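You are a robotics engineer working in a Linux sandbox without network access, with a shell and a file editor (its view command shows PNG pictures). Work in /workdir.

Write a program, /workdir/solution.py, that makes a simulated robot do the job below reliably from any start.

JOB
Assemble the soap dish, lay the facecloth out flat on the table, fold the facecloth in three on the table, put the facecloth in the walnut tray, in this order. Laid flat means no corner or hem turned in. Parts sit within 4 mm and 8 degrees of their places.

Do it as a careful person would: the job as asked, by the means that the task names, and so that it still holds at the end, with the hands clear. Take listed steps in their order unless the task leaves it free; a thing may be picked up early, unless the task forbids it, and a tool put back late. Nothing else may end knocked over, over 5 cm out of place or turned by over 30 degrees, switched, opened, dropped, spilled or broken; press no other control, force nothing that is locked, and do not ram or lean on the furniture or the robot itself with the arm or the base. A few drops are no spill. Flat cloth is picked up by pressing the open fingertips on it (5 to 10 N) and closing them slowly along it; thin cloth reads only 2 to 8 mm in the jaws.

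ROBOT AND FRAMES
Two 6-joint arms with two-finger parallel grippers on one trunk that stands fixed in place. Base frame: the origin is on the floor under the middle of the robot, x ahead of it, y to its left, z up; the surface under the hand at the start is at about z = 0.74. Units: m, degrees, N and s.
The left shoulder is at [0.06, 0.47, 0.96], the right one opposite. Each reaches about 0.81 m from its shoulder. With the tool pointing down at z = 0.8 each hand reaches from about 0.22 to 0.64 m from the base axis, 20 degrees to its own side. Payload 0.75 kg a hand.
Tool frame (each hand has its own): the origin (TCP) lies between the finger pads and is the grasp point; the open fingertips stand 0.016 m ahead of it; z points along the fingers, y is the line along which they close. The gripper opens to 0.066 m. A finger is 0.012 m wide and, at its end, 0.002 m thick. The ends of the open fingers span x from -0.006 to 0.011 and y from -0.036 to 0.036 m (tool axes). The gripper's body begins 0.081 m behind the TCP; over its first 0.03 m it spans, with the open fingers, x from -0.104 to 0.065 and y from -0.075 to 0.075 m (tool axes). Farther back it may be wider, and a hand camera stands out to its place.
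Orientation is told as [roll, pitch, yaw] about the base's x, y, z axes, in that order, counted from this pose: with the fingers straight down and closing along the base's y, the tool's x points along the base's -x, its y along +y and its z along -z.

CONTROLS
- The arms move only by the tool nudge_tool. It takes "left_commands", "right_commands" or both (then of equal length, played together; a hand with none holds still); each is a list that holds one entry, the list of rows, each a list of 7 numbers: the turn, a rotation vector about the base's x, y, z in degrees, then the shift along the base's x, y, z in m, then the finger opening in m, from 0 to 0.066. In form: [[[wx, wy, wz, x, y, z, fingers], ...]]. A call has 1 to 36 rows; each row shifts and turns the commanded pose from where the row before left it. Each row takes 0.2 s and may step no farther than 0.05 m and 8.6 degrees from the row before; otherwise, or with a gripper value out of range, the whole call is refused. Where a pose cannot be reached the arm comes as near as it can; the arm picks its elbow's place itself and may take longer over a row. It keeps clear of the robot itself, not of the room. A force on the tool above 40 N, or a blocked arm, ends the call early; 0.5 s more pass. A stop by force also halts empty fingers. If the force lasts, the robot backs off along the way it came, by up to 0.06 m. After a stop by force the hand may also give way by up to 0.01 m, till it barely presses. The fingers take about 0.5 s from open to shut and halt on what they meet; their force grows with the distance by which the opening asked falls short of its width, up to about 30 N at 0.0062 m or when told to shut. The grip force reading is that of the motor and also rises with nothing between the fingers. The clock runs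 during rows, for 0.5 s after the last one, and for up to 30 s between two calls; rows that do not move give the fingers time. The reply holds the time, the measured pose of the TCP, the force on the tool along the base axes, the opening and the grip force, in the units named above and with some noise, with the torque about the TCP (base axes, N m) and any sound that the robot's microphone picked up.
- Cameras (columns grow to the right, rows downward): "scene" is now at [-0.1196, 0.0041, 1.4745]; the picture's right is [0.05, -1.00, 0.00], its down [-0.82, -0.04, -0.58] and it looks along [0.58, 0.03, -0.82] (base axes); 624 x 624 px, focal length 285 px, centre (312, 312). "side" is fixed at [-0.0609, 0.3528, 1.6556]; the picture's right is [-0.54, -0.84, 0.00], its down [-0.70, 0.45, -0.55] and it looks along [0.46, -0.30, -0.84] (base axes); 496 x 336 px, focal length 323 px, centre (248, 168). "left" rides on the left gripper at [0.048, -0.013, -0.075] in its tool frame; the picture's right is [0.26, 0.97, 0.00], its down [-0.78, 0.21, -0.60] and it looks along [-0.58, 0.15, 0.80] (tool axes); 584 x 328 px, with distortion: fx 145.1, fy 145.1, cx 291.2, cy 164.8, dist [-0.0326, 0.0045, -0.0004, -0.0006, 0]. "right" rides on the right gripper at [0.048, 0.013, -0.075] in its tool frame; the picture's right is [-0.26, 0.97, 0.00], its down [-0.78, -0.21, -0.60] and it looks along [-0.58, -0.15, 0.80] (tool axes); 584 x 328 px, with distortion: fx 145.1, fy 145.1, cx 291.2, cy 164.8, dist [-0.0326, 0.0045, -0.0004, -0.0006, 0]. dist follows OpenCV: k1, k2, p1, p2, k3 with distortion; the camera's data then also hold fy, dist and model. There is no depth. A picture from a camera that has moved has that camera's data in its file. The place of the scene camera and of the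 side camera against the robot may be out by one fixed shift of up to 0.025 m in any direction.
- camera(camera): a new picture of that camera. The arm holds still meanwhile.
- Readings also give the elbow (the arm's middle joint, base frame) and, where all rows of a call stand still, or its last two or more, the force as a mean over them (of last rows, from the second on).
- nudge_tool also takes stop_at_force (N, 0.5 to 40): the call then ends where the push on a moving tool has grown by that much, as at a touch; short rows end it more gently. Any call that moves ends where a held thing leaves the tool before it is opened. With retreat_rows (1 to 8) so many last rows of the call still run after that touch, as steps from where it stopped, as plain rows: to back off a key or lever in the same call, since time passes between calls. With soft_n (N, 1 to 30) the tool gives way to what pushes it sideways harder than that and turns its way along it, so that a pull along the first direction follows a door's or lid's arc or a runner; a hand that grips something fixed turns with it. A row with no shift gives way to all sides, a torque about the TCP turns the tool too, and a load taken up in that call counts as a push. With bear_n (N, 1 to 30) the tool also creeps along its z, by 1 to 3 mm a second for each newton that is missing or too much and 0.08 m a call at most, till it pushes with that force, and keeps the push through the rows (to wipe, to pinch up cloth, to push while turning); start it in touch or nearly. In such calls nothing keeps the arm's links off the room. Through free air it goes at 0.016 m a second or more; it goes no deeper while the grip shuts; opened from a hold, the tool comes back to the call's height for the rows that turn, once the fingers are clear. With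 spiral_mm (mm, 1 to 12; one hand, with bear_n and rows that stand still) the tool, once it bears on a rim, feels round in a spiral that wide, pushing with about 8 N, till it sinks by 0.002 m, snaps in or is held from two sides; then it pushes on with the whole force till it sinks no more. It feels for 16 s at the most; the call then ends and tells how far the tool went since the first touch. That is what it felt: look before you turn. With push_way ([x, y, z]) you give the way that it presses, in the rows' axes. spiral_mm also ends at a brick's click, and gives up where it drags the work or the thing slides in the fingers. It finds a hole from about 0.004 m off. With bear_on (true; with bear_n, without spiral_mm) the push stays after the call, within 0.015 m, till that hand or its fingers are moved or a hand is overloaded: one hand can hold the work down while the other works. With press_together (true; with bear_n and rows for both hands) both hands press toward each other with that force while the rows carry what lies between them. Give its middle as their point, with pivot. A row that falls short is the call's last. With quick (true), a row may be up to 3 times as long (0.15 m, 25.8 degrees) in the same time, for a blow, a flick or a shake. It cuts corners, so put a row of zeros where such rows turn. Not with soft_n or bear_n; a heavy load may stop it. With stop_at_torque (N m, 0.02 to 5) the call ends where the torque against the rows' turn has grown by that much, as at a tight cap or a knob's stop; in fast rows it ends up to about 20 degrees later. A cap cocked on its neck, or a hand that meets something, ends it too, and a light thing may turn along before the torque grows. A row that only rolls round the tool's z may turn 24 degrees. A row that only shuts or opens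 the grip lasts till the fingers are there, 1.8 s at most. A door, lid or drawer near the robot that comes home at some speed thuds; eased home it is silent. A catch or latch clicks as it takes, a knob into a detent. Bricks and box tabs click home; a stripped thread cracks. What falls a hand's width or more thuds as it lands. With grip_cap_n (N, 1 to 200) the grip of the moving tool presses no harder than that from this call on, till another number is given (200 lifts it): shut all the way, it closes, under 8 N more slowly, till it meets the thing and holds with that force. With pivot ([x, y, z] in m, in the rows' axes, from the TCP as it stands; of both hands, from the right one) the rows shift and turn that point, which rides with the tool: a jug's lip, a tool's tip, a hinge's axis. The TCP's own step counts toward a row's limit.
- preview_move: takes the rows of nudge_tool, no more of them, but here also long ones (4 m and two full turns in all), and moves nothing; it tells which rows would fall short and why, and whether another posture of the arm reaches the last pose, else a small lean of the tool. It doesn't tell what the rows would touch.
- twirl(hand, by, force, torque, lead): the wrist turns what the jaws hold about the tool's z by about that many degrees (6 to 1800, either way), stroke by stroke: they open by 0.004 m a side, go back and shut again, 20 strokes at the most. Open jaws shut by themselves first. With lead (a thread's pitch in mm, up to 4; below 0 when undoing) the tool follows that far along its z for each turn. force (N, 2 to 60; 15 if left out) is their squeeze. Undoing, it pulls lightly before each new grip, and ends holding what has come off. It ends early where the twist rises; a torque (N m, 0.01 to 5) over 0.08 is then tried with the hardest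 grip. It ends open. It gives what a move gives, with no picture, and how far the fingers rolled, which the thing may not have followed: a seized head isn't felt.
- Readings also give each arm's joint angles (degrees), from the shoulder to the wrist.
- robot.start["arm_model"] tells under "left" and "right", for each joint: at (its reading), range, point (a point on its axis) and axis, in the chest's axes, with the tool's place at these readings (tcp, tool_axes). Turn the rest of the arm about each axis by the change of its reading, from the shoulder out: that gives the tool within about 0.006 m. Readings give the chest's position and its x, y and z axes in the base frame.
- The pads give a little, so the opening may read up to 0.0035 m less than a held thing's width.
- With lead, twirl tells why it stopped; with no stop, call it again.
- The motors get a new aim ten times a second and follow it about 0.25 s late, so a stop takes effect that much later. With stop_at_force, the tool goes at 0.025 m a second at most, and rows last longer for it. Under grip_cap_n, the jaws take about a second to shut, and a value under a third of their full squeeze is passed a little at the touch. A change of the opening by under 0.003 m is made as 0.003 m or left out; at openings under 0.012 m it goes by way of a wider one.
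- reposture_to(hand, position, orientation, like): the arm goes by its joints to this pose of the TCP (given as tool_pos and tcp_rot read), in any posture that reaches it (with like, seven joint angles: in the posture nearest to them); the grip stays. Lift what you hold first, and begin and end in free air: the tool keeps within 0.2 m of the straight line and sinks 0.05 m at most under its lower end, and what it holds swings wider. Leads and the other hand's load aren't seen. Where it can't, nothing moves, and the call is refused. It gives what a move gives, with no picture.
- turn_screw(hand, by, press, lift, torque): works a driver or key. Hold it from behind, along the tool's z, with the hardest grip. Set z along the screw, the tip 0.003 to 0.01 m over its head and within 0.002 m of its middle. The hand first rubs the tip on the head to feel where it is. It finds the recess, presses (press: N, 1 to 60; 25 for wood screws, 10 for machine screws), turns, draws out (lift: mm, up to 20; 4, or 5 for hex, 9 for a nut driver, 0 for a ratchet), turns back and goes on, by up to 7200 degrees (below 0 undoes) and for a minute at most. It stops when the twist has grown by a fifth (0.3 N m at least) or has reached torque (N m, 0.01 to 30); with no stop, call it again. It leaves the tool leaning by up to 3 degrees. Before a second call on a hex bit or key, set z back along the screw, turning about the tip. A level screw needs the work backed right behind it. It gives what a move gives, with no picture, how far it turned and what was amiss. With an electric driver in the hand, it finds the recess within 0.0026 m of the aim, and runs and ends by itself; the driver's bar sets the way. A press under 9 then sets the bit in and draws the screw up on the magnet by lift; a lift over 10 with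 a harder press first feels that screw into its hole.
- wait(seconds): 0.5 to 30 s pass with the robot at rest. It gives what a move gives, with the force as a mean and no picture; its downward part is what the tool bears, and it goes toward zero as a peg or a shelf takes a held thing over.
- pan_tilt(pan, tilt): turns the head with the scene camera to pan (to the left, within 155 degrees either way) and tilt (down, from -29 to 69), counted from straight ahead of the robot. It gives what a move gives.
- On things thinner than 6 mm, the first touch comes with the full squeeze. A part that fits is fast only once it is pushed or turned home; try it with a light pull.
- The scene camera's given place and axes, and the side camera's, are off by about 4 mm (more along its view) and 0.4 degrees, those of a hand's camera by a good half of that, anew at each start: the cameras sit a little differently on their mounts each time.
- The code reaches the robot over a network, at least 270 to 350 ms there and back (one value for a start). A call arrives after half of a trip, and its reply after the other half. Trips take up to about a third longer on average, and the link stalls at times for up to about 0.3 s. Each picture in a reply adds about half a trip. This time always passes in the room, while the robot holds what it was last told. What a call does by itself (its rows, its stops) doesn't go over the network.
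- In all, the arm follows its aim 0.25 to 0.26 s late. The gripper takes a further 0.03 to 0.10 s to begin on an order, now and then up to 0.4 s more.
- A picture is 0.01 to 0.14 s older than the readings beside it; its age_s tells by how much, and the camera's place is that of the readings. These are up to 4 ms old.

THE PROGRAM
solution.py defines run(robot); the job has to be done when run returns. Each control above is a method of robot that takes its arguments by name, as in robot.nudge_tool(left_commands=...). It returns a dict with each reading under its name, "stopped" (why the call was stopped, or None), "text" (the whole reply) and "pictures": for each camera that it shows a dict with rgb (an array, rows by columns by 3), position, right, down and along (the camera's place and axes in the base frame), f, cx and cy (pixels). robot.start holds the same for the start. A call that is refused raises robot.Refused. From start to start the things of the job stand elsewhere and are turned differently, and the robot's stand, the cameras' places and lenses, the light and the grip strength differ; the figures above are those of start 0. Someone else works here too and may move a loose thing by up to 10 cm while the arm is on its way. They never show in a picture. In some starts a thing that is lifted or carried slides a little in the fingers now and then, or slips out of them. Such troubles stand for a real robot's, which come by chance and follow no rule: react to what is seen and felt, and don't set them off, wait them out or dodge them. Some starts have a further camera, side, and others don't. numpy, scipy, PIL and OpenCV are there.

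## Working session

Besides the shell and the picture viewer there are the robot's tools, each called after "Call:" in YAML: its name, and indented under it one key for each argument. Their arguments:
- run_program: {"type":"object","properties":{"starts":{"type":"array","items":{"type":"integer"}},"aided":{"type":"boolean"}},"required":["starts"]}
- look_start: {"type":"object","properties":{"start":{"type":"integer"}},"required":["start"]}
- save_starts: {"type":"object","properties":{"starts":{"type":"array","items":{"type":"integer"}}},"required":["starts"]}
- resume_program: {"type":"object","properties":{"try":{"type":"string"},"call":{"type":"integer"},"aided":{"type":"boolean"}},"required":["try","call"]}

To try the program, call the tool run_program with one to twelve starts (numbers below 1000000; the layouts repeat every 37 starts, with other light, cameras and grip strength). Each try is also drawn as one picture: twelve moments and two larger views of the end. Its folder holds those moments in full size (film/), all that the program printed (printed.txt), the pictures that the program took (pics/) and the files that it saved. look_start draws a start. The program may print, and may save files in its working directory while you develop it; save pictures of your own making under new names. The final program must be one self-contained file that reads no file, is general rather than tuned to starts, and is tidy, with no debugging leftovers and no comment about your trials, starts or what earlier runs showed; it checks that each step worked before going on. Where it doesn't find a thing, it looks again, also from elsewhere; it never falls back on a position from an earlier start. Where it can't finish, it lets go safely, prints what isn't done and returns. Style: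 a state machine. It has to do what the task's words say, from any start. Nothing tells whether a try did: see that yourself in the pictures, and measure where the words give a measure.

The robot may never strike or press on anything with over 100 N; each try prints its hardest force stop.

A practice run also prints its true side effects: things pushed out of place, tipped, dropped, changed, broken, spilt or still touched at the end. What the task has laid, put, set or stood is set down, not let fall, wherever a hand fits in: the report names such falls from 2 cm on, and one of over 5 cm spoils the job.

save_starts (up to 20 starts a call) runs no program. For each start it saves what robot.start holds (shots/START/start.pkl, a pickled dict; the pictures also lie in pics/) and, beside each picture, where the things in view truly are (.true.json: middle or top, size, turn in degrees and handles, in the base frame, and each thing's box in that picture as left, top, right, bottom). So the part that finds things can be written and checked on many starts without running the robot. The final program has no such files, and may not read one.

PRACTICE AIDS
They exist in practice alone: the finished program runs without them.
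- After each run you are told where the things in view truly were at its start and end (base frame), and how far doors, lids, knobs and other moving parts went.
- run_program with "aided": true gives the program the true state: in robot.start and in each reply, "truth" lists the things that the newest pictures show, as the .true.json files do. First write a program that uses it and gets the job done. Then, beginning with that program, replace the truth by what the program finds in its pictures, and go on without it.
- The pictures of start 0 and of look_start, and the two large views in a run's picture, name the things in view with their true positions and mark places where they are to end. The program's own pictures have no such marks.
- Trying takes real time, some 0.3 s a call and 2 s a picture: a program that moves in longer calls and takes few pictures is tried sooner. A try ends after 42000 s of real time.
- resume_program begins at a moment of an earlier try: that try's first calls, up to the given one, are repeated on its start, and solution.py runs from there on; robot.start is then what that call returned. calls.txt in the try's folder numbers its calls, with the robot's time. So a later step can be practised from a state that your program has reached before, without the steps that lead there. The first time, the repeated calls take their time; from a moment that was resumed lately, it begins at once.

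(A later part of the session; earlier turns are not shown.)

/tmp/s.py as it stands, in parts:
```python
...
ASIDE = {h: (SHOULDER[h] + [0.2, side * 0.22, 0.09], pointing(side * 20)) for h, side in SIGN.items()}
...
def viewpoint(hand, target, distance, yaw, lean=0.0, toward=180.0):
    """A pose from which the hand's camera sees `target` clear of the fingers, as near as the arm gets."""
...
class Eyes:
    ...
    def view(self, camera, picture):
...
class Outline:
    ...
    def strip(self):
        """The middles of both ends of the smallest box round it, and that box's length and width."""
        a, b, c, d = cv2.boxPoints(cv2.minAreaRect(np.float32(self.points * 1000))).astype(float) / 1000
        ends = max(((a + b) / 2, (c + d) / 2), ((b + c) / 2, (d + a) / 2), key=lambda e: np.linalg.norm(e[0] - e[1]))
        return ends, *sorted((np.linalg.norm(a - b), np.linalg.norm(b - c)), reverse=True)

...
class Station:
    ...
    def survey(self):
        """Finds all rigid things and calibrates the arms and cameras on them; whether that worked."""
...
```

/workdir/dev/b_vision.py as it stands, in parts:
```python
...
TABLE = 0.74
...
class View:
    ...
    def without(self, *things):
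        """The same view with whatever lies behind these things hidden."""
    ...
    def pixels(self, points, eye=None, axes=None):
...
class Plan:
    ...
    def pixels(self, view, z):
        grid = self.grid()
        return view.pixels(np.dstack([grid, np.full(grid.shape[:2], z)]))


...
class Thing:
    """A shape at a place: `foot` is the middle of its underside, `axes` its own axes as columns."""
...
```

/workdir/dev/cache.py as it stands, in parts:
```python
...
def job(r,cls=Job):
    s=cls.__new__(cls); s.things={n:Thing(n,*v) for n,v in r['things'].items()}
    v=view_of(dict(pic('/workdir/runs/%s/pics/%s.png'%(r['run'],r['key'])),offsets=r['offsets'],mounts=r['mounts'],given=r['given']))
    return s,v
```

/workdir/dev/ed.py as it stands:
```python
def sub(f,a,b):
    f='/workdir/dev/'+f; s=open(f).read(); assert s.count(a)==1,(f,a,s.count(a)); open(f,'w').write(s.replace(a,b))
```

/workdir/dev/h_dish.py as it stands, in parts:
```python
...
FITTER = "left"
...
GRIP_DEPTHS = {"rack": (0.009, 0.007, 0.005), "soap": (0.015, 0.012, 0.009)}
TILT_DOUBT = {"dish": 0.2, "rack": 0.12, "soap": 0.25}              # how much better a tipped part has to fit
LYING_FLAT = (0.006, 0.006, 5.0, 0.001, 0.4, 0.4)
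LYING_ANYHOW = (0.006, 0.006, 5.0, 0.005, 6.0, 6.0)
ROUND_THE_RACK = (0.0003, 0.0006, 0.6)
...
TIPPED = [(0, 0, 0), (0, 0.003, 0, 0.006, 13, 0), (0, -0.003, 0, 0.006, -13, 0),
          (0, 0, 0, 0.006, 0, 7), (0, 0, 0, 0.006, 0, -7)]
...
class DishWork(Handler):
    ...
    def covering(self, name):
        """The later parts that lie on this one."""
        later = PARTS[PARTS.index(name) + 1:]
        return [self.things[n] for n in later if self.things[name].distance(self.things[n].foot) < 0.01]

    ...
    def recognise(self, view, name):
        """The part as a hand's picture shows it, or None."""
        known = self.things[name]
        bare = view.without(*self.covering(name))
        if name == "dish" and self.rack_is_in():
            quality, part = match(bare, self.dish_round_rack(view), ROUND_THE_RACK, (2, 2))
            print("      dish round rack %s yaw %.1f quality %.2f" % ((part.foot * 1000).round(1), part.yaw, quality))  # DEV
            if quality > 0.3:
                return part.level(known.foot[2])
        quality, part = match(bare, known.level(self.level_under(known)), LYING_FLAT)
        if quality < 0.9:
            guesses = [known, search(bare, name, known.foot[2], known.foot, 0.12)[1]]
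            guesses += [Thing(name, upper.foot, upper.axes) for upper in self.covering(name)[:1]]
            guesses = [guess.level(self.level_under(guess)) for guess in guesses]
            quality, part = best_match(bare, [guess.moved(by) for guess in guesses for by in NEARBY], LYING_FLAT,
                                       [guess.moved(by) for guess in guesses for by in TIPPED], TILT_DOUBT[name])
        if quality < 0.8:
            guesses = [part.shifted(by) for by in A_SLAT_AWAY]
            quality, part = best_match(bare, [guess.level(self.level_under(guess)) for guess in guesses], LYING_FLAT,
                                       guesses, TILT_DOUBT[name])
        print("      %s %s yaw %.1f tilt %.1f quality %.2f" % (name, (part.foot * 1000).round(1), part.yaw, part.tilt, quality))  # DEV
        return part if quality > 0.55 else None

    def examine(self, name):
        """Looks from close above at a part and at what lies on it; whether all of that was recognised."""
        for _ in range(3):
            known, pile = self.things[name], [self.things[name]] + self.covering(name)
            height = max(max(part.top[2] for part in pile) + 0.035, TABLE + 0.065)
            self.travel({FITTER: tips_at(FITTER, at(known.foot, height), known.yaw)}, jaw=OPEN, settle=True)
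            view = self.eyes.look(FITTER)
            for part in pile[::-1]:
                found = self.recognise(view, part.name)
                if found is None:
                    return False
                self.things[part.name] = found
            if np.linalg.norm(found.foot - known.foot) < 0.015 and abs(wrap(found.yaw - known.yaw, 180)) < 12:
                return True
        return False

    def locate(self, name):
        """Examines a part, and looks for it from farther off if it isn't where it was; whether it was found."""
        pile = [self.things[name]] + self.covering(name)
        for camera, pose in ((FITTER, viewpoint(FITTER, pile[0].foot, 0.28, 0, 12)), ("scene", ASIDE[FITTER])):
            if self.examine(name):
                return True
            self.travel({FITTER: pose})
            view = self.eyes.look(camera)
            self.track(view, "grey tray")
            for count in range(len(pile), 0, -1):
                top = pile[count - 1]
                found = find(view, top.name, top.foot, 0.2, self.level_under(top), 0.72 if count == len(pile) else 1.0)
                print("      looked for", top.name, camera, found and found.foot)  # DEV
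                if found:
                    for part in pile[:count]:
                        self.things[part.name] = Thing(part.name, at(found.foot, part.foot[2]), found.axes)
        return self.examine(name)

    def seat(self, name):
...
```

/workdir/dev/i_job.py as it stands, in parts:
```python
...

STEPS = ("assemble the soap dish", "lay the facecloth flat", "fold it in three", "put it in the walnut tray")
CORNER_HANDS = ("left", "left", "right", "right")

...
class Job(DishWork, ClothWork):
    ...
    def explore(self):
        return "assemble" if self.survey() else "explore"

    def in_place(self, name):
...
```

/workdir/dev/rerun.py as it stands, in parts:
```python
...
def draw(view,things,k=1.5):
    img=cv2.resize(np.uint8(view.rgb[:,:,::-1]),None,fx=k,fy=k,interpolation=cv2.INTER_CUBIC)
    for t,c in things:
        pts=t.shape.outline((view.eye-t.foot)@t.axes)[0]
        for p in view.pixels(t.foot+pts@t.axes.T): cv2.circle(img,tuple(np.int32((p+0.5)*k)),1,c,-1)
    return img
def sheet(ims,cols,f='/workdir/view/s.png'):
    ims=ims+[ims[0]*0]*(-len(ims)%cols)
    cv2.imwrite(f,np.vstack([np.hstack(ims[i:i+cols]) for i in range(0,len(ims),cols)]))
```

```bash
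cd /workdir && cat dev/b_vision.py
```

```text
from a_motion import *  # JOIN

# ---------------------------------------------------------------- pictures

TABLE = 0.74
FARTHEST = 0.72
MIDDLE, DEPTH = 0.4, 0.19       # things are looked for this near to this x, between the robot's deck and the leaflet
MIX = np.array([[1 / 3, 2, 0], [1 / 3, -2, 2], [1 / 3, 0, -2]], np.float32)


def shades(rgb):
    """Brightness, redness and yellowness on a log scale, where light and colour cast only add."""
    return np.log(np.asarray(rgb, np.float32) + 12) @ MIX


class View:
    """A picture with its camera. The rows of `axes` are the picture's right, down and along."""

    def __init__(self, picture):
        self.rgb = np.asarray(picture["rgb"], np.float32)
        self.shades = shades(cv2.GaussianBlur(self.rgb, (0, 0), 0.6))
        self.eye = np.array(picture["position"], float)
        u, _, v = np.linalg.svd(np.array([picture["right"], picture["down"], picture["along"]], float))
        self.axes = u @ v
        self.lens = np.array([[picture["f"], 0, picture["cx"] - 0.5],
                              [0, picture.get("fy", picture["f"]), picture["cy"] - 0.5], [0, 0, 1]])
        self.dist = np.array(picture.get("dist", np.zeros(5)), float)
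        self.clear = np.ones(self.rgb.shape[:2], np.float32)

    def posed(self, eye, axes):
        view = copy.copy(self)
        view.eye, view.axes = eye, axes
        return view

    def hide_fingers(self):
        """Marks the black fingers, which reach in from the lower edge of a hand camera's picture."""
        dark = (cv2.blur(self.rgb, (3, 3)).max(2) < 62).astype(np.uint8)
        dark[:int(0.3 * len(dark))] = 0
        bulk = cv2.morphologyEx(dark, cv2.MORPH_OPEN, np.ones((9, 9), np.uint8))
        labels = cv2.connectedComponents(bulk)[1]
        fingers = np.isin(labels, labels[-12][labels[-12] > 0]).astype(np.uint8)
        for _ in range(14):
            fingers = cv2.dilate(fingers, np.ones((3, 3), np.uint8)) & dark
        self.clear = 1.0 - cv2.dilate(fingers, np.ones((7, 7), np.uint8)).astype(np.float32)

    def without(self, *things):
        """The same view with whatever lies behind these things hidden."""
        view = copy.copy(self)
        view.clear = self.clear.copy()
        for thing in things:
            rim = thing.shape.sides()[0]
            pixels = self.pixels(thing.foot + np.vstack([rim, rim + thing.shape.size[2] * UP]) @ thing.axes.T)
            hull = cv2.convexHull(np.int32(np.round(pixels)))
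            cv2.polylines(cv2.fillConvexPoly(view.clear, hull, 0.0), [hull], True, 0.0, 3)
        return view

    def in_sight(self, thing):
        """The share of a thing's outline that nothing hides."""
        points, _, _, weights = thing.shape.outline((self.eye - thing.foot) @ thing.axes)
        clear = self.sample(self.clear, self.pixels(thing.foot + points @ thing.axes.T)[None])[0] > 0.99
        return weights[clear].sum() / weights.sum()

    def shows(self, thing):
        return self.sample(self.clear, self.pixels(np.c_[thing.corners(), [thing.foot[2]] * 4])[None]).sum() > 1.5

    def wood(self):
        """The shades of the bare table top in this picture."""
        pixels = Plan((0.45, 0.0), 0.4, 0.008).pixels(self, TABLE)
        seen = self.sample(self.shades, pixels)[self.sample(self.clear, pixels) > 0.9]
        wood = seen[(seen[:, 0] > 4.6) & (seen[:, 2] > 0.15)]
        return np.median(wood, axis=0) if len(wood) > 50 else shades(WOOD)

    def pixels(self, points, eye=None, axes=None):
        d = (np.asarray(points, float) - (self.eye if eye is None else eye)) @ (self.axes if axes is None else axes).T
        depth = np.maximum(d[..., 2], 0.3 * np.hypot(d[..., 0], d[..., 1]) + 1e-9)
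        x, y = d[..., 0] / depth, d[..., 1] / depth
        k1, k2, p1, p2, k3 = self.dist
        r2 = x * x + y * y
        gain = 1 + r2 * (k1 + r2 * (k2 + r2 * k3))
        x, y = x * gain + 2 * p1 * x * y + p2 * (r2 + 2 * x * x), y * gain + p1 * (r2 + 2 * y * y) + 2 * p2 * x * y
        return np.stack([self.lens[0, 0] * x + self.lens[0, 2], self.lens[1, 1] * y + self.lens[1, 2]], -1)

    def on_level(self, pixels, z):
        flat = cv2.undistortPoints(np.asarray(pixels, float).reshape(-1, 1, 2), self.lens, self.dist)[:, 0]
        rays = np.c_[flat, np.ones(len(flat))] @ self.axes
        return self.eye + rays * ((z - self.eye[2]) / np.minimum(rays[:, 2:], -1e-3))

    def sample(self, image, pixels):
        pixels = np.asarray(pixels, np.float32)
        return cv2.remap(image, pixels[..., 0], pixels[..., 1], cv2.INTER_LINEAR, borderValue=0)


class Plan:
    """A square of the table seen from straight above: rows run along x, columns along y."""

    def __init__(self, centre, half, grain, yaw=0.0):
        self.centre, self.grain = np.array(centre[:2], float), grain
        self.middle = int(round(half / grain))
        self.turn = rot_z(yaw)[:2, :2]

    def places(self, cells):
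        return self.centre + (np.asarray(cells, float) - self.middle) * self.grain @ self.turn.T

    def cells(self, places):
        return (np.asarray(places, float)[..., :2] - self.centre) @ self.turn / self.grain + self.middle

    def grid(self):
        return self.places(np.moveaxis(np.indices((2 * self.middle + 1,) * 2), 0, -1))

    def beyond(self, first, shape):
        """Which cells of a block lie where no thing is looked for."""
        return np.abs(self.places(first + np.moveaxis(np.indices(shape), 0, -1))[..., 0] - MIDDLE) > DEPTH

    def pixels(self, view, z):
        grid = self.grid()
        return view.pixels(np.dstack([grid, np.full(grid.shape[:2], z)]))


# ---------------------------------------------------------------- rigid things

GREY, WOOD, WHITE, SHADOW = (130, 133, 138), (205, 170, 120), (232, 229, 225), (50, 48, 45)


class Shape:
    """A rounded box standing on its foot. `tell` weighs the shades so that the box is the higher."""

    def __init__(self, size, colour, tell, corner, rounding=0.0, taper=0.0, grounds=(GREY, WOOD)):
        self.size, self.colour, self.tell = np.array(size), colour, np.array(tell, np.float32)
        self.corner, self.rounding, self.taper, self.grounds = corner, rounding, taper, grounds
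        self.count = (self.size / 2 - corner) / 0.002

    def profile(self, colours, wood):
        """From the colours along lines across its outline, a value that falls where they leave it."""
        return colours / colours.max(1, keepdims=True) @ MIX @ self.tell

    def pattern(self, x, y, ground):
        inside = (np.abs(x) < self.size[0] / 2) & (np.abs(y) < self.size[1] / 2)
        return np.where(inside[..., None], self.colour, ground)

    def sides(self):
        """Points of the footprint's straight sides and their outward normals."""
        points, normals = [], []
        for k in (0, 1):
            run = self.size[1 - k] / 2 - self.corner
            along = np.linspace(-run, run, int(np.clip(round(self.count[1 - k]), 8, 30)))
            for sign in (-1, 1):
                points.append(np.outer(along, np.eye(3)[1 - k]) + sign * self.size[k] / 2 * np.eye(3)[k])
                normals.append(np.tile(sign * np.eye(3)[k], (len(along), 1)))
        return np.vstack(points), np.vstack(normals)

    def outline(self, eye):
        """Points of the outline seen from `eye`, their tangents, outward normals and weights."""
        points, normals = self.sides()
        top = points + (self.size[2] - self.rounding) * UP - self.rounding * normals
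        foot = points + self.rounding * UP - (self.rounding + self.taper) * normals
        tangents = np.cross(UP, normals)
        facing = np.einsum("ij,ij->i", np.cross(tangents, top - foot), eye - top) > 0
        core = np.where(facing[:, None], foot, top)
        across = np.cross(tangents, eye - core)
        across /= np.linalg.norm(across, axis=1, keepdims=True)
        return core + self.rounding * across, tangents, across, np.where(facing, 0.35, 1.0)


class Slats(Shape):
    """The rack: four slats on two cross bars."""
    WIDTH, PITCH = 0.010, 0.016

    def profile(self, colours, wood):
        _, red, yellow = np.moveaxis(np.log(colours) @ MIX - wood, -1, 0)
        bamboo = colours.mean(-1) * np.clip((yellow + 0.55) / 0.45, 0, 1)
        return bamboo / np.maximum(bamboo.max(1, keepdims=True), 0.5 * np.exp(wood[0]))

    def pattern(self, x, y, ground):
        inside = (np.abs(x) < self.size[0] / 2) & (np.abs(y) < self.size[1] / 2)
        slat = np.abs(y % self.PITCH - self.PITCH / 2) < self.WIDTH / 2
        gap = 0.75 * np.array(SHADOW) + 0.25 * np.array(ground)
        return np.where(inside[..., None], np.where(slat[..., None], self.colour, gap), ground)

    def outline(self, eye):
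        points, normals = [], []
        for middle in (np.arange(4) - 1.5) * self.PITCH:
            for sign in (-1, 1):
                for x in np.linspace(-0.048, 0.048, 14):
                    points.append([x, middle + sign * self.WIDTH / 2, self.size[2]])
                    normals.append([0, sign, 0])
                for y in (-0.002, 0, 0.002):
                    points.append([sign * self.size[0] / 2, middle + y, self.size[2]])
                    normals.append([sign, 0, 0])
        points, normals = np.array(points), np.array(normals, float)
        facing = np.einsum("ij,ij->i", normals, eye - points) > 0.004
        return points, np.cross(UP, normals), normals, np.where(facing, 0.15, 1.0) * (1 + 2 * np.abs(normals[:, 0]))


class Bar(Shape):
    """The soap, told by its pink, or by the white to which glare burns it."""

    def profile(self, colours, wood):
        burnt = np.clip((colours.min(-1) - 240) / 24, 0, 1)
        return np.maximum(np.log(colours) @ MIX @ self.tell, -0.05) + 0.18 * burnt


class Fingertips:
    """The edges of the open fingers near their tips, in the tool's axes."""

    @staticmethod
    def profile(colours, wood):
        return -(colours / colours.max(1, keepdims=True)).mean(-1)

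    @staticmethod
    def outline(eye):
        far, near = np.array([-0.0006, 0.0324, 0.015]), np.array([0.0094, 0.0326, 0.015])
        lines = [(far, near, (0, 0, 1), np.linspace(0.3, 0.7, 4)),
                 (far, (-0.0122, 0.0355, -0.02), (-1, 0, 0), np.linspace(0.1, 0.8, 8)),
                 (near, (0.0112, 0.048, -0.004), (1, 0, 0), np.linspace(0.15, 0.8, 8))]
        rows = [(mirror * (start + share * (end - start)), mirror * unit(end - start), outward)
                for mirror in np.array([[1, 1, 1], [1, -1, 1]])
                for start, end, outward, shares in lines for share in shares]
        return *np.moveaxis(np.array(rows), 1, 0), np.ones(len(rows))


SHAPES = {
    "fingertips": Fingertips,
    "dish": Shape((0.1177, 0.0694, 0.0183), WHITE, (1.0, 0.0, -0.6), 0.012, 0.001, 0.002),
    "rack": Slats((0.105, 0.058, 0.0203), (215, 190, 130), (0.8, 0.0, 0.6), 0.0, grounds=(GREY, WOOD, WHITE)),
    "soap": Bar((0.0745, 0.0463, 0.024), (232, 170, 175), (0.0, 1.0, -0.6), 0.009, 0.0057),
    "grey tray": Shape((0.150, 0.290, 0.013), GREY, (0.0, -0.4, -0.8), 0.02, 0.001, 0.003, (WOOD,)),
    "walnut tray": Shape((0.348, 0.188, 0.025), (110, 75, 58), (-0.5, 0.9, -0.5), 0.025, 0.002, 0.001, (WOOD,)),
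}


class Thing:
    """A shape at a place: `foot` is the middle of its underside, `axes` its own axes as columns."""

    def __init__(self, name, foot, axes):
        self.name, self.shape = name, SHAPES[name]
        self.foot, self.axes = np.array(foot, float), axes

    @property
    def yaw(self):
        return wrap(heading(self.axes[:, 0]), 180)

    @property
    def tilt(self):
        return float(np.degrees(np.arccos(min(abs(self.axes[2, 2]), 1.0))))

    @property
    def top(self):
        return self.foot + self.shape.size[2] * self.axes[:, 2]

    def level(self, z):
        return Thing(self.name, at(self.foot, z), rot_z(self.yaw))

    def moved(self, by):
        """The thing moved by x, y, yaw and, if they are given, by z, roll and pitch."""
        x, y, yaw, z, roll, pitch = np.r_[by, np.zeros(6 - len(by))]
        return Thing(self.name, self.foot + [x, y, z], turn([roll, pitch, yaw]) @ self.axes)

    def shifted(self, by):
        """The thing moved along its own axes."""
        return Thing(self.name, self.foot + self.axes @ by, self.axes)

    def within(self, origin, axes):
        """The same thing told in another frame."""
        return Thing(self.name, (self.foot - origin) @ axes, axes.T @ self.axes)

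    def out_of(self, origin, axes):
        return Thing(self.name, origin + axes @ self.foot, axes @ self.axes)

    def corners(self, margin=0.0):
        half = self.shape.size[:2] / 2 + margin
        return self.foot[:2] + (np.array([[1, 1], [-1, 1], [-1, -1], [1, -1]]) * half) @ self.axes[:2, :2].T

    def distance(self, places):
        """How far places on the table lie outside its footprint."""
        own = np.abs((np.asarray(places)[..., :2] - self.foot[:2]) @ self.axes[:2, :2])
        beyond = own - self.shape.size[:2] / 2 + self.shape.corner
        return np.linalg.norm(np.maximum(beyond, 0), axis=-1) + np.minimum(beyond.max(-1), 0) - self.shape.corner


def search(view, name, foot_z, centre, reach, yaws=range(-90, 90, 6)):
    """Best match of a shape's pattern within `reach` of a place: (likeness up to 1, Thing)."""
    shape = SHAPES[name]
    grain = 0.002 if shape.size[0] * shape.size[1] < 0.02 else 0.005
    half = np.round((shape.size[:2] / 2 + 5 * grain) / grain).astype(int)
    x, y = np.meshgrid(*[np.arange(-h, h + 1) * grain for h in half], indexing="ij")
    patterns = [shades(cv2.GaussianBlur(shape.pattern(x, y, g).astype(np.float32), (0, 0), 0.9)) for g in shape.grounds]
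    whole = Plan(centre, reach + np.linalg.norm(half) * grain, grain)
    pixels = whole.pixels(view, foot_z + 0.8 * shape.size[2])
    clear = view.sample(view.clear, pixels)[..., None]
    seen = view.sample(view.shades, pixels)
    filled = np.where((clear > 0.9) & (whole.grid()[..., :1] < FARTHEST), seen, shades(shape.grounds[0]))
    best = (-1.0, None)
    for yaw in yaws:
        plan = Plan(centre, whole.middle * grain, grain, yaw)
        spin = cv2.getRotationMatrix2D((whole.middle,) * 2, -yaw, 1.0)
        image = cv2.warpAffine(filled, spin, filled.shape[:2], borderMode=cv2.BORDER_REPLICATE)
        span = int(reach / grain)
        low = whole.middle - span - half
        image = image[low[0]:image.shape[0] - low[0], low[1]:image.shape[1] - low[1]]
        mean = cv2.blur(image, tuple(2 * half[::-1] + 1))
        spread = np.sqrt(np.maximum(cv2.blur(image * image, tuple(2 * half[::-1] + 1)) - mean * mean, 0).sum(2))
        spread = spread[half[0]:-half[0], half[1]:-half[1]]
        off_table = plan.beyond(low + half, spread.shape)
        for pattern in patterns:
            contrast = np.sqrt(pattern.var((0, 1)).sum())
            likeness = cv2.matchTemplate(image, pattern, cv2.TM_CCOEFF_NORMED)
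            likeness *= np.minimum(spread / (0.6 * contrast), 1)
            hue = (mean[half[0]:-half[0], half[1]:-half[1]] - pattern.mean((0, 1)))[..., 1:]
            likeness -= np.maximum(np.linalg.norm(hue, axis=2) - 0.35, 0) + off_table
            cell = np.unravel_index(np.argmax(likeness), likeness.shape)
            if likeness[cell] > best[0]:
                best = (float(likeness[cell]), Thing(name, at(plan.places(low + half + cell), foot_z), rot_z(yaw)))
    return best


def search_tray(view, name, centre, reach):
    """Where a tray's footprint covers most of its colour, with bare table round it: (likeness, Thing)."""
    size, grain = SHAPES[name].size, 0.005
    plan = Plan(centre, reach + 0.23, grain)
    pixels = plan.pixels(view, TABLE + 0.7 * size[2])
    light, red, yellow = np.moveaxis(view.sample(view.shades, pixels) - view.wood, -1, 0)
    if name == "walnut tray":
        tray, other = (light < -0.25) & (red > 0.08) & (red - yellow > 0.15), (light > -0.22) & (red > -0.7)
    else:
        tray, other = (yellow < -0.27) & (light > -0.75) & (red > -0.7), (yellow > -0.2) & (light > -1.0)
    seen = (view.sample(view.clear, pixels) > 0.9) & (plan.grid()[..., 0] < FARTHEST)
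    votes = (tray.astype(np.float32) - other) * seen
    best = (-1.0, None)
    for yaw in range(-90, 90, 3):
        outside = (np.abs(Plan((0, 0), 0.23, grain, -yaw).grid()) - size[:2] / 2).max(-1)
        inner, ring = outside < 0, (outside >= 0) & (outside < 0.025)
        pattern = np.float32(0.65 * inner / inner.sum() - 0.35 * ring / ring.sum())
        likeness = cv2.matchTemplate(votes, pattern, cv2.TM_CCORR)
        likeness -= plan.beyond(len(inner) // 2, likeness.shape)
        cell = np.array(np.unravel_index(np.argmax(likeness), likeness.shape))
        if likeness.max() > best[0]:
            best = (float(likeness.max()), Thing(name, at(plan.places(cell + len(inner) // 2), TABLE), rot_z(yaw)))
    return best


def find_edges(view, thing, span):
    """Where the picture has an edge within `span` pixels of each point of a thing's outline.

    Returns the points (in the thing's axes), the edges' pixels, their normals and their weights."""
    points, tangents, outward, weights = thing.shape.outline((view.eye - thing.foot) @ thing.axes)
    place = lambda p: view.pixels(thing.foot + p @ thing.axes.T)
    pixels = place(points)
    along = place(points + 0.001 * tangents) - pixels
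    normals = along[:, ::-1] * [1, -1] / np.maximum(np.linalg.norm(along, axis=1, keepdims=True), 1e-9)
    normals *= np.where(np.einsum("ij,ij->i", normals, place(points + 0.001 * outward) - pixels) < 0, -1, 1)[:, None]
    offsets = np.arange(-span - 1.5, span + 1.51, 0.5)
    lines = pixels[:, None] + offsets[:, None] * normals[:, None]
    side = normals[:, None, ::-1] * [1, -1]
    colours = 12 + sum(view.sample(view.rgb, lines + k * side) for k in (-1, 0, 1)) / 3
    profile = thing.shape.profile(colours, view.wood)
    fall = profile[:, :-4] - profile[:, 4:]
    offsets = offsets[2:-2]
    peak = 1 + np.argmax((fall * np.exp(-0.5 * (offsets / span) ** 2))[:, 1:-1], axis=1)
    rows = np.arange(len(peak))
    before, height, after = (fall[rows, peak + k] for k in (-1, 0, 1))
    shift = offsets[peak] + 0.25 * np.clip((after - before) / np.maximum(2 * height - before - after, 1e-6), -2, 2)
    clear = view.sample(view.clear, lines)[rows, peak + 2] * view.sample(view.clear, pixels[:, None])[:, 0] > 0.99
    weights = weights * np.clip(height / 0.15, 0, 1) * (height > 0.05)
    keep = clear & (weights > 0)
    return points[keep], (pixels + shift[:, None] * normals)[keep], normals[keep], weights[keep]


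def fit(model, spread, spans=(8, 5, 3, 2), known=None):
    """Fits numbers, each 0 give or take its `spread`, so that outlines meet the pictures' edges.

    model(numbers) gives a list of (view, eye, camera axes, thing); `known` edges of theirs are met first.
    Returns the numbers and, for each of that list, its edges and the share of its outline that met them."""
    spread = np.asarray(spread, float)
    numbers = np.zeros(len(spread))

    def misses(x):
        return [np.einsum("ij,ij->i", view.pixels(t.foot + points @ t.axes.T, eye, axes) - pixels, normals)
                for (view, eye, axes, t), (points, pixels, normals, _) in zip(model(x * spread), edges)]

    for span, edges in [(s, known) for s in (60, 20, 6) if known] + [(s, None) for s in spans]:
        edges = edges or [find_edges(view.posed(eye, axes), t, span) for view, eye, axes, t in model(numbers * spread)]
        weights = np.concatenate([e[3] for e in edges])
        now = np.concatenate(misses(numbers))
        slopes = np.stack([np.concatenate(misses(numbers + 1e-3 * e)) - now for e in np.eye(len(spread))], 1) / 1e-3
        change = np.zeros(len(spread))
        for scale in np.geomspace(span, span / 3, 6):
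            trust = 0.5 * weights / (1 + ((now + slopes @ change) / scale) ** 2) ** 2
            normal = slopes.T @ (slopes * trust[:, None]) + np.eye(len(spread))
            change = -np.linalg.solve(normal, slopes.T @ (trust * now) + numbers)
        numbers = numbers + change
    shares = [float(edge[3][np.abs(miss) < 1.0].sum() / t.shape.outline((eye - t.foot) @ t.axes)[3].sum())
              for (_, eye, _, t), miss, edge in zip(model(numbers * spread), misses(numbers), edges)]
    return numbers * spread, edges, shares


def refine(view, thing, spread=(0.006, 0.006, 5.0), spans=(6, 4, 2)):
    """Fits a thing to a picture: (share of its outline that was met, Thing, edges)."""
    by, edges, shares = fit(lambda x: [(view, view.eye, view.axes, thing.moved(x))], spread, spans)
    return shares[0], thing.moved(by), edges[0]
```

```bash
cd /workdir/dev && python3 - <<'E'
from ed import sub
sub('h_dish.py','''TILT_DOUBT = {"dish": 0.2, "rack": 0.12, "soap": 0.25}              # how much better a tipped part has to fit
''','''TILT_DOUBT = {"dish": 0.2, "rack": 0.12, "soap": 0.25}              # how much better a tipped part has to fit
LOOK_HEIGHTS = (0.035, 0.02, 0.05)                                  # of the fingertips over a part, tried in turn
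''')
sub('h_dish.py','''        bare = view.without(*self.covering(name))
        if name == "dish" and''','''        bare = view.without(*self.covering(name))
        doubt = 0.3 if name == "rack" and self.covering(name) else TILT_DOUBT[name]
        if name == "dish" and''')
sub('h_dish.py','''for guess in guesses for by in TIPPED], TILT_DOUBT[name])''','''for guess in guesses for by in TIPPED], doubt)''')
sub('h_dish.py','''                                       guesses, TILT_DOUBT[name])''','''                                       guesses, doubt)''')
sub('h_dish.py','''    def examine(self, name):''','''    def examine(self, name, clearance):''')
sub('h_dish.py','''for part in pile) + 0.035, TABLE + 0.065)''','''for part in pile) + clearance, TABLE + 0.065)''')
sub('h_dish.py','''        for camera, pose in ((FITTER, viewpoint(FITTER, pile[0].foot, 0.28, 0, 12)), ("scene", ASIDE[FITTER])):
            if self.examine(name):
''','''        farther = ((FITTER, viewpoint(FITTER, pile[0].foot, 0.28, 0, 12)), ("scene", ASIDE[FITTER]))
        for clearance, (camera, pose) in zip(LOOK_HEIGHTS, farther):
            if self.examine(name, clearance):
''')
sub('h_dish.py','''        return self.examine(name)
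''','''        return self.examine(name, LOOK_HEIGHTS[-1])
''')
sub('i_job.py','''        return "assemble" if self.survey() else "explore"
''','''        known = self.things, dict(self.eyes.mounts), self.arms.offsets
        if self.survey():
            return "assemble"
        self.things, self.eyes.mounts, self.arms.offsets = known
        return "assemble" if self.things else "explore"
''')
sub('i_job.py','''STEPS = ("assemble the soap dish", "lay the facecloth flat", "fold it in three", "put it in the walnut tray")
''','''STEPS = ("assemble the soap dish", "lay the facecloth flat", "fold it in three", "put it in the walnut tray",
         "see that the soap dish is still assembled")
''')
E
cat a_motion.py; OMP_NUM_THREADS=1 timeout 550 python3 t_gain.py 0.65,1.0,1.3
```

```text
import contextlib
import copy
import functools

import cv2
import numpy as np
from scipy import ndimage, spatial
from scipy.spatial.transform import Rotation

HANDS = ("left", "right")
SIGN = {"left": 1, "right": -1}
UP = np.array([0.0, 0.0, 1.0])

# ---------------------------------------------------------------- the arms

SHOULDER = {"left": np.array([0.06, 0.47, 0.96]), "right": np.array([0.06, -0.47, 0.96])}
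UPPER_ARM, UPPER_ARM_BEND, FOREARM, TOOL_LENGTH = 0.30585, 11.227, 0.3, 0.1997
FINGERTIP = 0.016
OPEN = 0.066
JOINT_GIVE = np.array([0.40, 0.47, 0.24, 2.5, 1.15, 2.5])                # degrees per N m
FRICTION_RISING = np.array([-0.25, -1.45, -1.4, -0.05, -0.25, -0.04])   # N m, refined on the way
FRICTION_FALLING = np.array([0.2, 2.6, 1.85, 0.05, 0.25, 0.02])


LOG = []  # DEV


def unit(v):
    v = np.asarray(v, float)
    return v / max(np.linalg.norm(v), 1e-12)


def heading(v):
    return float(np.degrees(np.arctan2(v[1], v[0])))


def way(degrees):
    return np.array([np.cos(np.radians(degrees)), np.sin(np.radians(degrees))])


def wrap(degrees, period=360.0):
    return (degrees + period / 2) % period - period / 2


def at(xy, z):
    return np.array([xy[0], xy[1], z], float)


def turn(vector):
    return Rotation.from_rotvec(vector, degrees=True).as_matrix()


def turn_between(start, end):
    return Rotation.from_matrix(end @ start.T).as_rotvec(degrees=True)


def rot_z(degrees):
    c, s = way(degrees)
    return np.array([[c, -s, 0], [s, c, 0], [0, 0, 1.0]])


def rot_y(degrees):
    c, s = way(degrees)
    return np.array([[c, 0, s], [0, 1.0, 0], [-s, 0, c]])


def pointing(yaw, lean=0.0, toward=0.0):
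    """Tool axes with the fingers down, turned by yaw, their tips then leant toward a heading."""
    c, s = way(toward)
    return turn(lean * np.array([s, -c, 0.0])) @ rot_z(yaw) @ np.diag([-1.0, 1.0, -1.0])


def forward(hand, q):
    """TCP place, tool axes, and each joint's axis and a point on it."""
    waist = rot_z(q[0])
    elbow = SHOULDER[hand] + UPPER_ARM * (waist @ rot_y(q[1] + UPPER_ARM_BEND))[:, 2]
    forearm = waist @ rot_y(q[1] + q[2])
    wrist = elbow + FOREARM * forearm[:, 2]
    rolled = forearm @ rot_z(q[3])
    tool = rolled @ rot_y(q[4]) @ rot_z(q[5])
    axes = np.array([UP, waist[:, 1], waist[:, 1], forearm[:, 2], rolled[:, 1], tool[:, 2]])
    points = np.array([SHOULDER[hand], SHOULDER[hand], elbow, wrist, wrist, wrist])
    return wrist + TOOL_LENGTH * tool[:, 2], tool, axes, points


def inverse(hand, position, tool):
    w = position - TOOL_LENGTH * tool[:, 2] - SHOULDER[hand]
    d = np.linalg.norm(w)
    slope = np.degrees(np.arctan2(np.hypot(w[0], w[1]), w[2]))
    above = np.degrees(np.arccos(np.clip((UPPER_ARM**2 + d * d - FOREARM**2) / (2 * UPPER_ARM * d), -1, 1)))
    below = np.degrees(np.arccos(np.clip((FOREARM**2 + d * d - UPPER_ARM**2) / (2 * FOREARM * d), -1, 1)))
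    shoulder = slope - above - UPPER_ARM_BEND
    m = (rot_z(heading(w)) @ rot_y(slope + below)).T @ tool
    return np.array([heading(w), shoulder, slope + below - shoulder, heading(m[:2, 2]),
                     np.degrees(np.arccos(np.clip(m[2, 2], -1, 1))), heading([-m[2, 0], m[2, 1]])])


def lean_of(tool):
    return float(np.degrees(np.arccos(np.clip(-tool[2, 2], -1, 1))))


def reachable(hand, position, tool):
    """Whether the joints keep clear of their limits; the shoulder comes nearer to its own once the tool leans far."""
    q = inverse(hand, position, tool)
    shoulder = np.interp(lean_of(tool), (28, 42), (60, 67))
    return -60 < q[1] < shoulder and 42 < q[2] < 160 and abs(q[3]) < 120 and 15 < q[4] < 116 and abs(q[5]) < 165


def reaching(hand, position, yaw, lean=0):
    """The most upright tool axes with this yaw that the arm can hold at a place."""
    outward = heading(position - SHOULDER[hand])
    for degrees in range(lean, 85):
        tool = pointing(yaw, degrees, outward)
        if reachable(hand, position, tool):
            return tool
    return pointing(yaw, 60, outward)


class Arms:
    """Moves both hands along paths, leading each joint by what its friction holds back."""

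    def __init__(self, robot):
        self.robot = robot
        self.reply = robot.start
        self.offsets = {h: np.zeros(6) for h in HANDS}
        self.jaw = {h: 0.0 if self.reply[h + "_gripper_force"] > 8 else min(self.width(h), OPEN) for h in HANDS}
        self.friction = {h: {1: FRICTION_RISING.copy(), -1: FRICTION_FALLING.copy()} for h in HANDS}

    def joints(self, hand):
        """The joint angles as the motors read them."""
        turned = Rotation.from_euler("xyz", self.reply[hand + "_tcp_rot"], degrees=True).as_matrix()
        return inverse(hand, np.array(self.reply[hand + "_tool_pos"], float), turned @ pointing(0))

    def pose(self, hand):
        return forward(hand, self.joints(hand) + self.offsets[hand])[:2]

    def position(self, hand):
        return self.pose(hand)[0]

    def tool(self, hand):
        return self.pose(hand)[1]

    def width(self, hand):
        return float(self.reply[hand + "_grip_width"])

    def torques(self, hand):
        _, _, axes, points = forward(hand, self.joints(hand))
        arm = np.cross(axes[:3], points[3] - points[:3]) @ np.array(self.reply[hand + "_force"], float)
        return np.r_[arm, axes[3:] @ np.array(self.reply[hand + "_wrist_torque"], float)]

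    def send(self, rows, **options):
        count = max(len(r) for r in rows.values())
        rows = {h: [[float(x) for x in row] for row in r] + [[0.0] * 6 + [float(r[-1][6])]] * (count - len(r))
                for h, r in rows.items()}
        for first in range(0, count, 36):
            part = {h: r[first:first + 36] for h, r in rows.items()}
            self.reply = self.robot.nudge_tool(**{h + "_commands": [r] for h, r in part.items()}, **options)
            self.jaw.update({h: r[-1][6] for h, r in part.items()})
            if self.reply["stopped"] or "out of reach" in self.reply["text"]:
                return False
        return True

    def wait(self, seconds):
        self.reply = self.robot.wait(seconds=seconds)

    def unflip(self, hand, position, tool):
        """Takes an arm whose wrist is straight or bent the wrong way to a pose, in its usual posture."""
        if self.reply[hand + "_joint angles"][5] < 8:
            mirror = -SIGN[hand]
            like = np.insert(inverse(hand, position, tool) * [mirror, 1, 1, mirror, 1, mirror], 2, 0)
            turned = Rotation.from_matrix(tool @ pointing(0).T).as_euler("xyz", degrees=True)
            with contextlib.suppress(self.robot.Refused):
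                self.reply = self.robot.reposture_to(hand=hand, position=position.tolist(),
                                                     orientation=turned.tolist(), like=like.tolist())

    def follow(self, paths, step=0.025, twist=6.0, jaw=None, settle=False, free=True, ease=1, **options):
        """paths: for each hand the same number of (position, tool axes), passed together."""
        poses = {h: [self.pose(h)] for h in paths}
        for goals in zip(*paths.values()):
            legs = {h: (poses[h][-1], p - poses[h][-1][0], turn_between(poses[h][-1][1], tool))
                    for h, (p, tool) in zip(paths, goals)}
            count = int(np.ceil(max(max(np.linalg.norm(shift) / step, np.linalg.norm(spin) / twist, 1e-6)
                                    for _, shift, spin in legs.values())))
            for h, ((p, tool), shift, spin) in legs.items():
                poses[h] += [(p + shift * k / count, turn(spin * k / count) @ tool) for k in range(1, count + 1)]
        rows, runs = {}, {}
        for h in paths:
            rows[h], runs[h] = self.lead(h, poses[h])
        rows = self.within_limits(rows, ease)
        rows = {h: [list(s) + [self.jaw[h] if jaw is None else jaw] for s in r] for h, r in rows.items()}
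        before = {h: (self.joints(h), self.torques(h)) for h in paths}  # DEV
        done = self.send(rows, **options)
        if settle:
            self.wait(0.5)
        for h in paths:  # DEV
            LOG.append(dict(hand=h, q0=before[h][0], t0=before[h][1], q1=self.joints(h), t1=self.torques(h), goal=inverse(h, *poses[h][-1]) - self.offsets[h], run=runs[h], settle=settle, rise=self.friction[h][1].copy(), fall=self.friction[h][-1].copy(), width=self.width(h)))  # DEV
        if done and free:
            for h in paths:
                torques = self.torques(h)
                for j in np.flatnonzero(np.abs(runs[h]) > (0.8 if settle else 3.0)):
                    known = self.friction[h][int(np.sign(runs[h][j]))]
                    known[j] += (0.8 if settle else 0.3) * np.clip(torques[j] - known[j], -0.6, 0.6)
        return done

    def lead(self, hand, poses):
        """Steps of the commanded pose that make the real one pass these poses; each joint's last run."""
        lag = -JOINT_GIVE * self.torques(hand)
        rising, falling = (-JOINT_GIVE * self.friction[hand][s] for s in (1, -1))
        q = inverse(hand, *poses[0]) - self.offsets[hand]
        position, tool = forward(hand, q + lag)[:2]
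        steps, run = [], np.zeros(6)
        for pose in poses[1:]:
            change = wrap(inverse(hand, *pose) - self.offsets[hand] - q)
            q = q + change
            run = np.where(run * change > 0, run + change, change)
            lag = np.clip(lag, falling, rising)
            lag = lag + (np.where(change > 0, rising, falling) - lag) * np.minimum(np.abs(change) / 0.25, 1.0)
            new_position, new_tool = forward(hand, q + lag)[:2]
            steps.append(np.r_[turn_between(tool, new_tool), new_position - position])
            position, tool = new_position, new_tool
        return steps, run

    @staticmethod
    def within_limits(rows, ease):
        cut = {h: [] for h in rows}
        for steps in zip(*rows.values()):
            count = int(max(max(np.linalg.norm(s[:3]) / 8.4, np.linalg.norm(s[3:]) / 0.048) for s in steps)) + ease
            for h, s in zip(rows, steps):
                cut[h] += [s / count] * count
        return cut

    def go(self, goals, within=None, tries=3, **options):
        """Moves each hand to a (position, tool axes); with `within`, corrects till it is that near."""
        done = self.follow({h: [g] for h, g in goals.items()}, **options)
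        for _ in range(tries if within and done else 0):
            off = {h: [g] for h, g in goals.items() if np.linalg.norm(self.position(h) - g[0]) > within}
            if not off:
                break
            self.follow(off)
        return done

    def jaws(self, hands, opening, rows=1, **options):
        return self.send({h: [[0.0] * 6 + [w] for w in np.linspace(self.jaw[h], opening, rows + 1)[1:]]
                          for h in hands}, **options)
dish 0.65 55 none 0 >2mm 0 median 0.04 p90 0.11  q10 0.99 q50 1.00 []
dish 1.0 55 none 0 >2mm 0 median 0.00 p90 0.00  q10 0.99 q50 1.00 []
dish 1.3 55 none 0 >2mm 0 median 0.28 p90 0.67  q10 0.96 q50 1.00 []
dish+ 0.65 110 none 0 >2mm 0 median 0.00 p90 0.01  q10 0.79 q50 0.97 []
dish+ 1.0 110 none 0 >2mm 0 median 0.00 p90 0.00  q10 0.81 q50 0.97 []
dish+ 1.3 110 none 0 >2mm 0 median 0.09 p90 0.40  q10 0.76 q50 0.97 []
rack 0.65 110 none 0 >2mm 0 median 0.10 p90 0.29  q10 0.97 q50 0.99 []
rack 1.0 110 none 0 >2mm 0 median 0.00 p90 0.00  q10 0.97 q50 0.99 []
rack 1.3 110 none 0 >2mm 0 median 0.08 p90 0.49  q10 0.95 q50 0.99 []
rack+ 0.65 110 none 0 >2mm 1 median 0.09 p90 0.34  q10 0.96 q50 0.99 ['249/097']
rack+ 1.0 110 none 0 >2mm 1 median 0.00 p90 0.00  q10 0.94 q50 0.99 ['249/097']
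rack+ 1.3 110 none 0 >2mm 3 median 0.11 p90 0.70  q10 0.88 q50 0.97 ['249/097', '254/061', '341/061']
soap 0.65 111 none 0 >2mm 3 median 0.05 p90 0.63  q10 0.92 q50 1.00 ['242/066', '243/070', '411/066']
soap 1.0 111 none 0 >2mm 2 median 0.00 p90 0.00  q10 0.92 q50 1.00 ['242/066', '411/066']
soap 1.3 111 none 2 >2mm 8 median 0.15 p90 0.65  q10 0.82 q50 0.99 ['238/066', '242/066', '246/066', '247/064', '311/077']
soap+ 0.65 60 none 0 >2mm 6 median 0.01 p90 0.68  q10 0.81 q50 1.00 ['237/066', '244/066', '257/066', '258/065', '311/064']
soap+ 1.0 60 none 0 >2mm 5 median 0.00 p90 0.32  q10 0.75 q50 1.00 ['237/066', '244/066', '257/066', '311/064', '340/082']
soap+ 1.3 60 none 0 >2mm 9 median 0.34 p90 3.59  q10 0.72 q50 0.91 ['237/066', '256/108', '257/066', '267/096', '311/064']
```

```bash
cd /workdir/dev && cat t_gain2.py cache.py | head -60
```

```text
from cache import *
import io,contextlib
ims=[]; g=1.3
for r in R:
    k=(r['run'][-3:],r['key'][:3])
    if r['kind']=='rec' and r['res'] and r['name'] in('rack','soap') and r['res'][0][2]>(0.749 if r['name']=='rack' else 0.765) and k[0] not in('407','409','420','331','270'):
        p=dict(pic('/workdir/runs/%s/pics/%s.png'%(r['run'],r['key'])),offsets=r['offsets'],mounts=r['mounts'],given=r['given'])
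        s=Job.__new__(Job); s.things={n:Thing(n,*v) for n,v in r['things'].items()}
        p['rgb']=np.clip(p['rgb']*g,0,255); v=view_of(p)
        with contextlib.redirect_stdout(io.StringIO()) as o: t=s.recognise(v,r['name'])
        old=Thing(r['name'],*r['res'])
        if np.linalg.norm(t.foot-old.foot)<0.002: continue
        print(k,(old.foot*1000).round(1),o.getvalue().strip())
        c=np.int32((v.pixels(old.top)+0.5)*2.5)
        im=draw(v,[(old,(0,160,0))]+([(t,(255,0,0))] if t else []),2.5); im=cv2.getRectSubPix(im,(360,480),tuple(map(float,c))); cv2.putText(im,'%s %s %s'%(*k,r['name']),(5,20),0,0.7,(0,0,255),2); ims.append(im)
sheet(ims[:15],5)
from rerun import *
R=pickle.load(open('/workdir/dev/asm_cache.pkl','rb'))
def job(r,cls=Job):
    s=cls.__new__(cls); s.things={n:Thing(n,*v) for n,v in r['things'].items()}
    v=view_of(dict(pic('/workdir/runs/%s/pics/%s.png'%(r['run'],r['key'])),offsets=r['offsets'],mounts=r['mounts'],given=r['given']))
    return s,v
```

```bash
cd /workdir/dev && cat > t_gain3.py <<'E'
from cache import *
import io,contextlib
ims=[]; g=1.0
W=['242/066','411/066','237/066','244/066','257/066','311/064','340/082','249/097']
for r in R:
    k=(r['run'][-3:],r['key'][:3])
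    if r['kind']=='rec' and r['res'] and '/'.join(k) in W and r['name']!='dish':
        s,v=job(r)
        with contextlib.redirect_stdout(io.StringIO()) as o: t=s.recognise(v,r['name'])
        old=Thing(r['name'],*r['res'])
        print(k,(old.foot*1000).round(1),round(old.tilt,1),o.getvalue().strip())
        c=np.int32((v.pixels(old.top)+0.5)*2.5)
        im=draw(v,[(old,(0,160,0))]+([(t,(255,0,0))] if t else []),2.5); im=cv2.getRectSubPix(im,(420,480),tuple(map(float,c))); cv2.putText(im,'%s %s %s'%(*k,r['name']),(5,20),0,0.7,(0,0,255),2); ims.append(im)
sheet(ims[:12],4)
E
python3 t_gain3.py
```

```text
('237', '066') [288.7 367.3 749. ] 0.4 soap [289.9 367.3 746.6] yaw -2.5 tilt 0.0 quality 0.82
('242', '066') [269.6 324.9 749. ] 0.8 soap [270.4 324.7 746.9] yaw -0.2 tilt 0.0 quality 0.87
('244', '066') [291.1 420.2 749.4] 1.5 soap [292.3 419.9 746.6] yaw -5.7 tilt 0.0 quality 0.81
('249', '097') [257.5 185.2 771.1] 0.0 soap [257.5 185.2 771.1] yaw 4.6 tilt 0.0 quality 1.00
('249', '097') [258.  186.1 753.3] 1.8 rack [257.7 185.4 751. ] yaw 5.0 tilt 0.0 quality 0.82
('257', '066') [305.6 401.5 750.6] 12.8 soap [305.7 398.2 746.6] yaw -8.4 tilt 0.0 quality 0.72
('311', '064') [286.7 371.  750.7] 12.8 soap [287.6 367.6 746.6] yaw -2.5 tilt 0.0 quality 0.76
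('340', '082') [333.4 393.3 749.2] 6.5 soap [334.6 392.7 746.4] yaw 10.2 tilt 0.0 quality 0.74
('411', '066') [316.9 416.2 748.9] 0.7 soap [317.7 416.  746.7] yaw -4.1 tilt 0.0 quality 0.87
```

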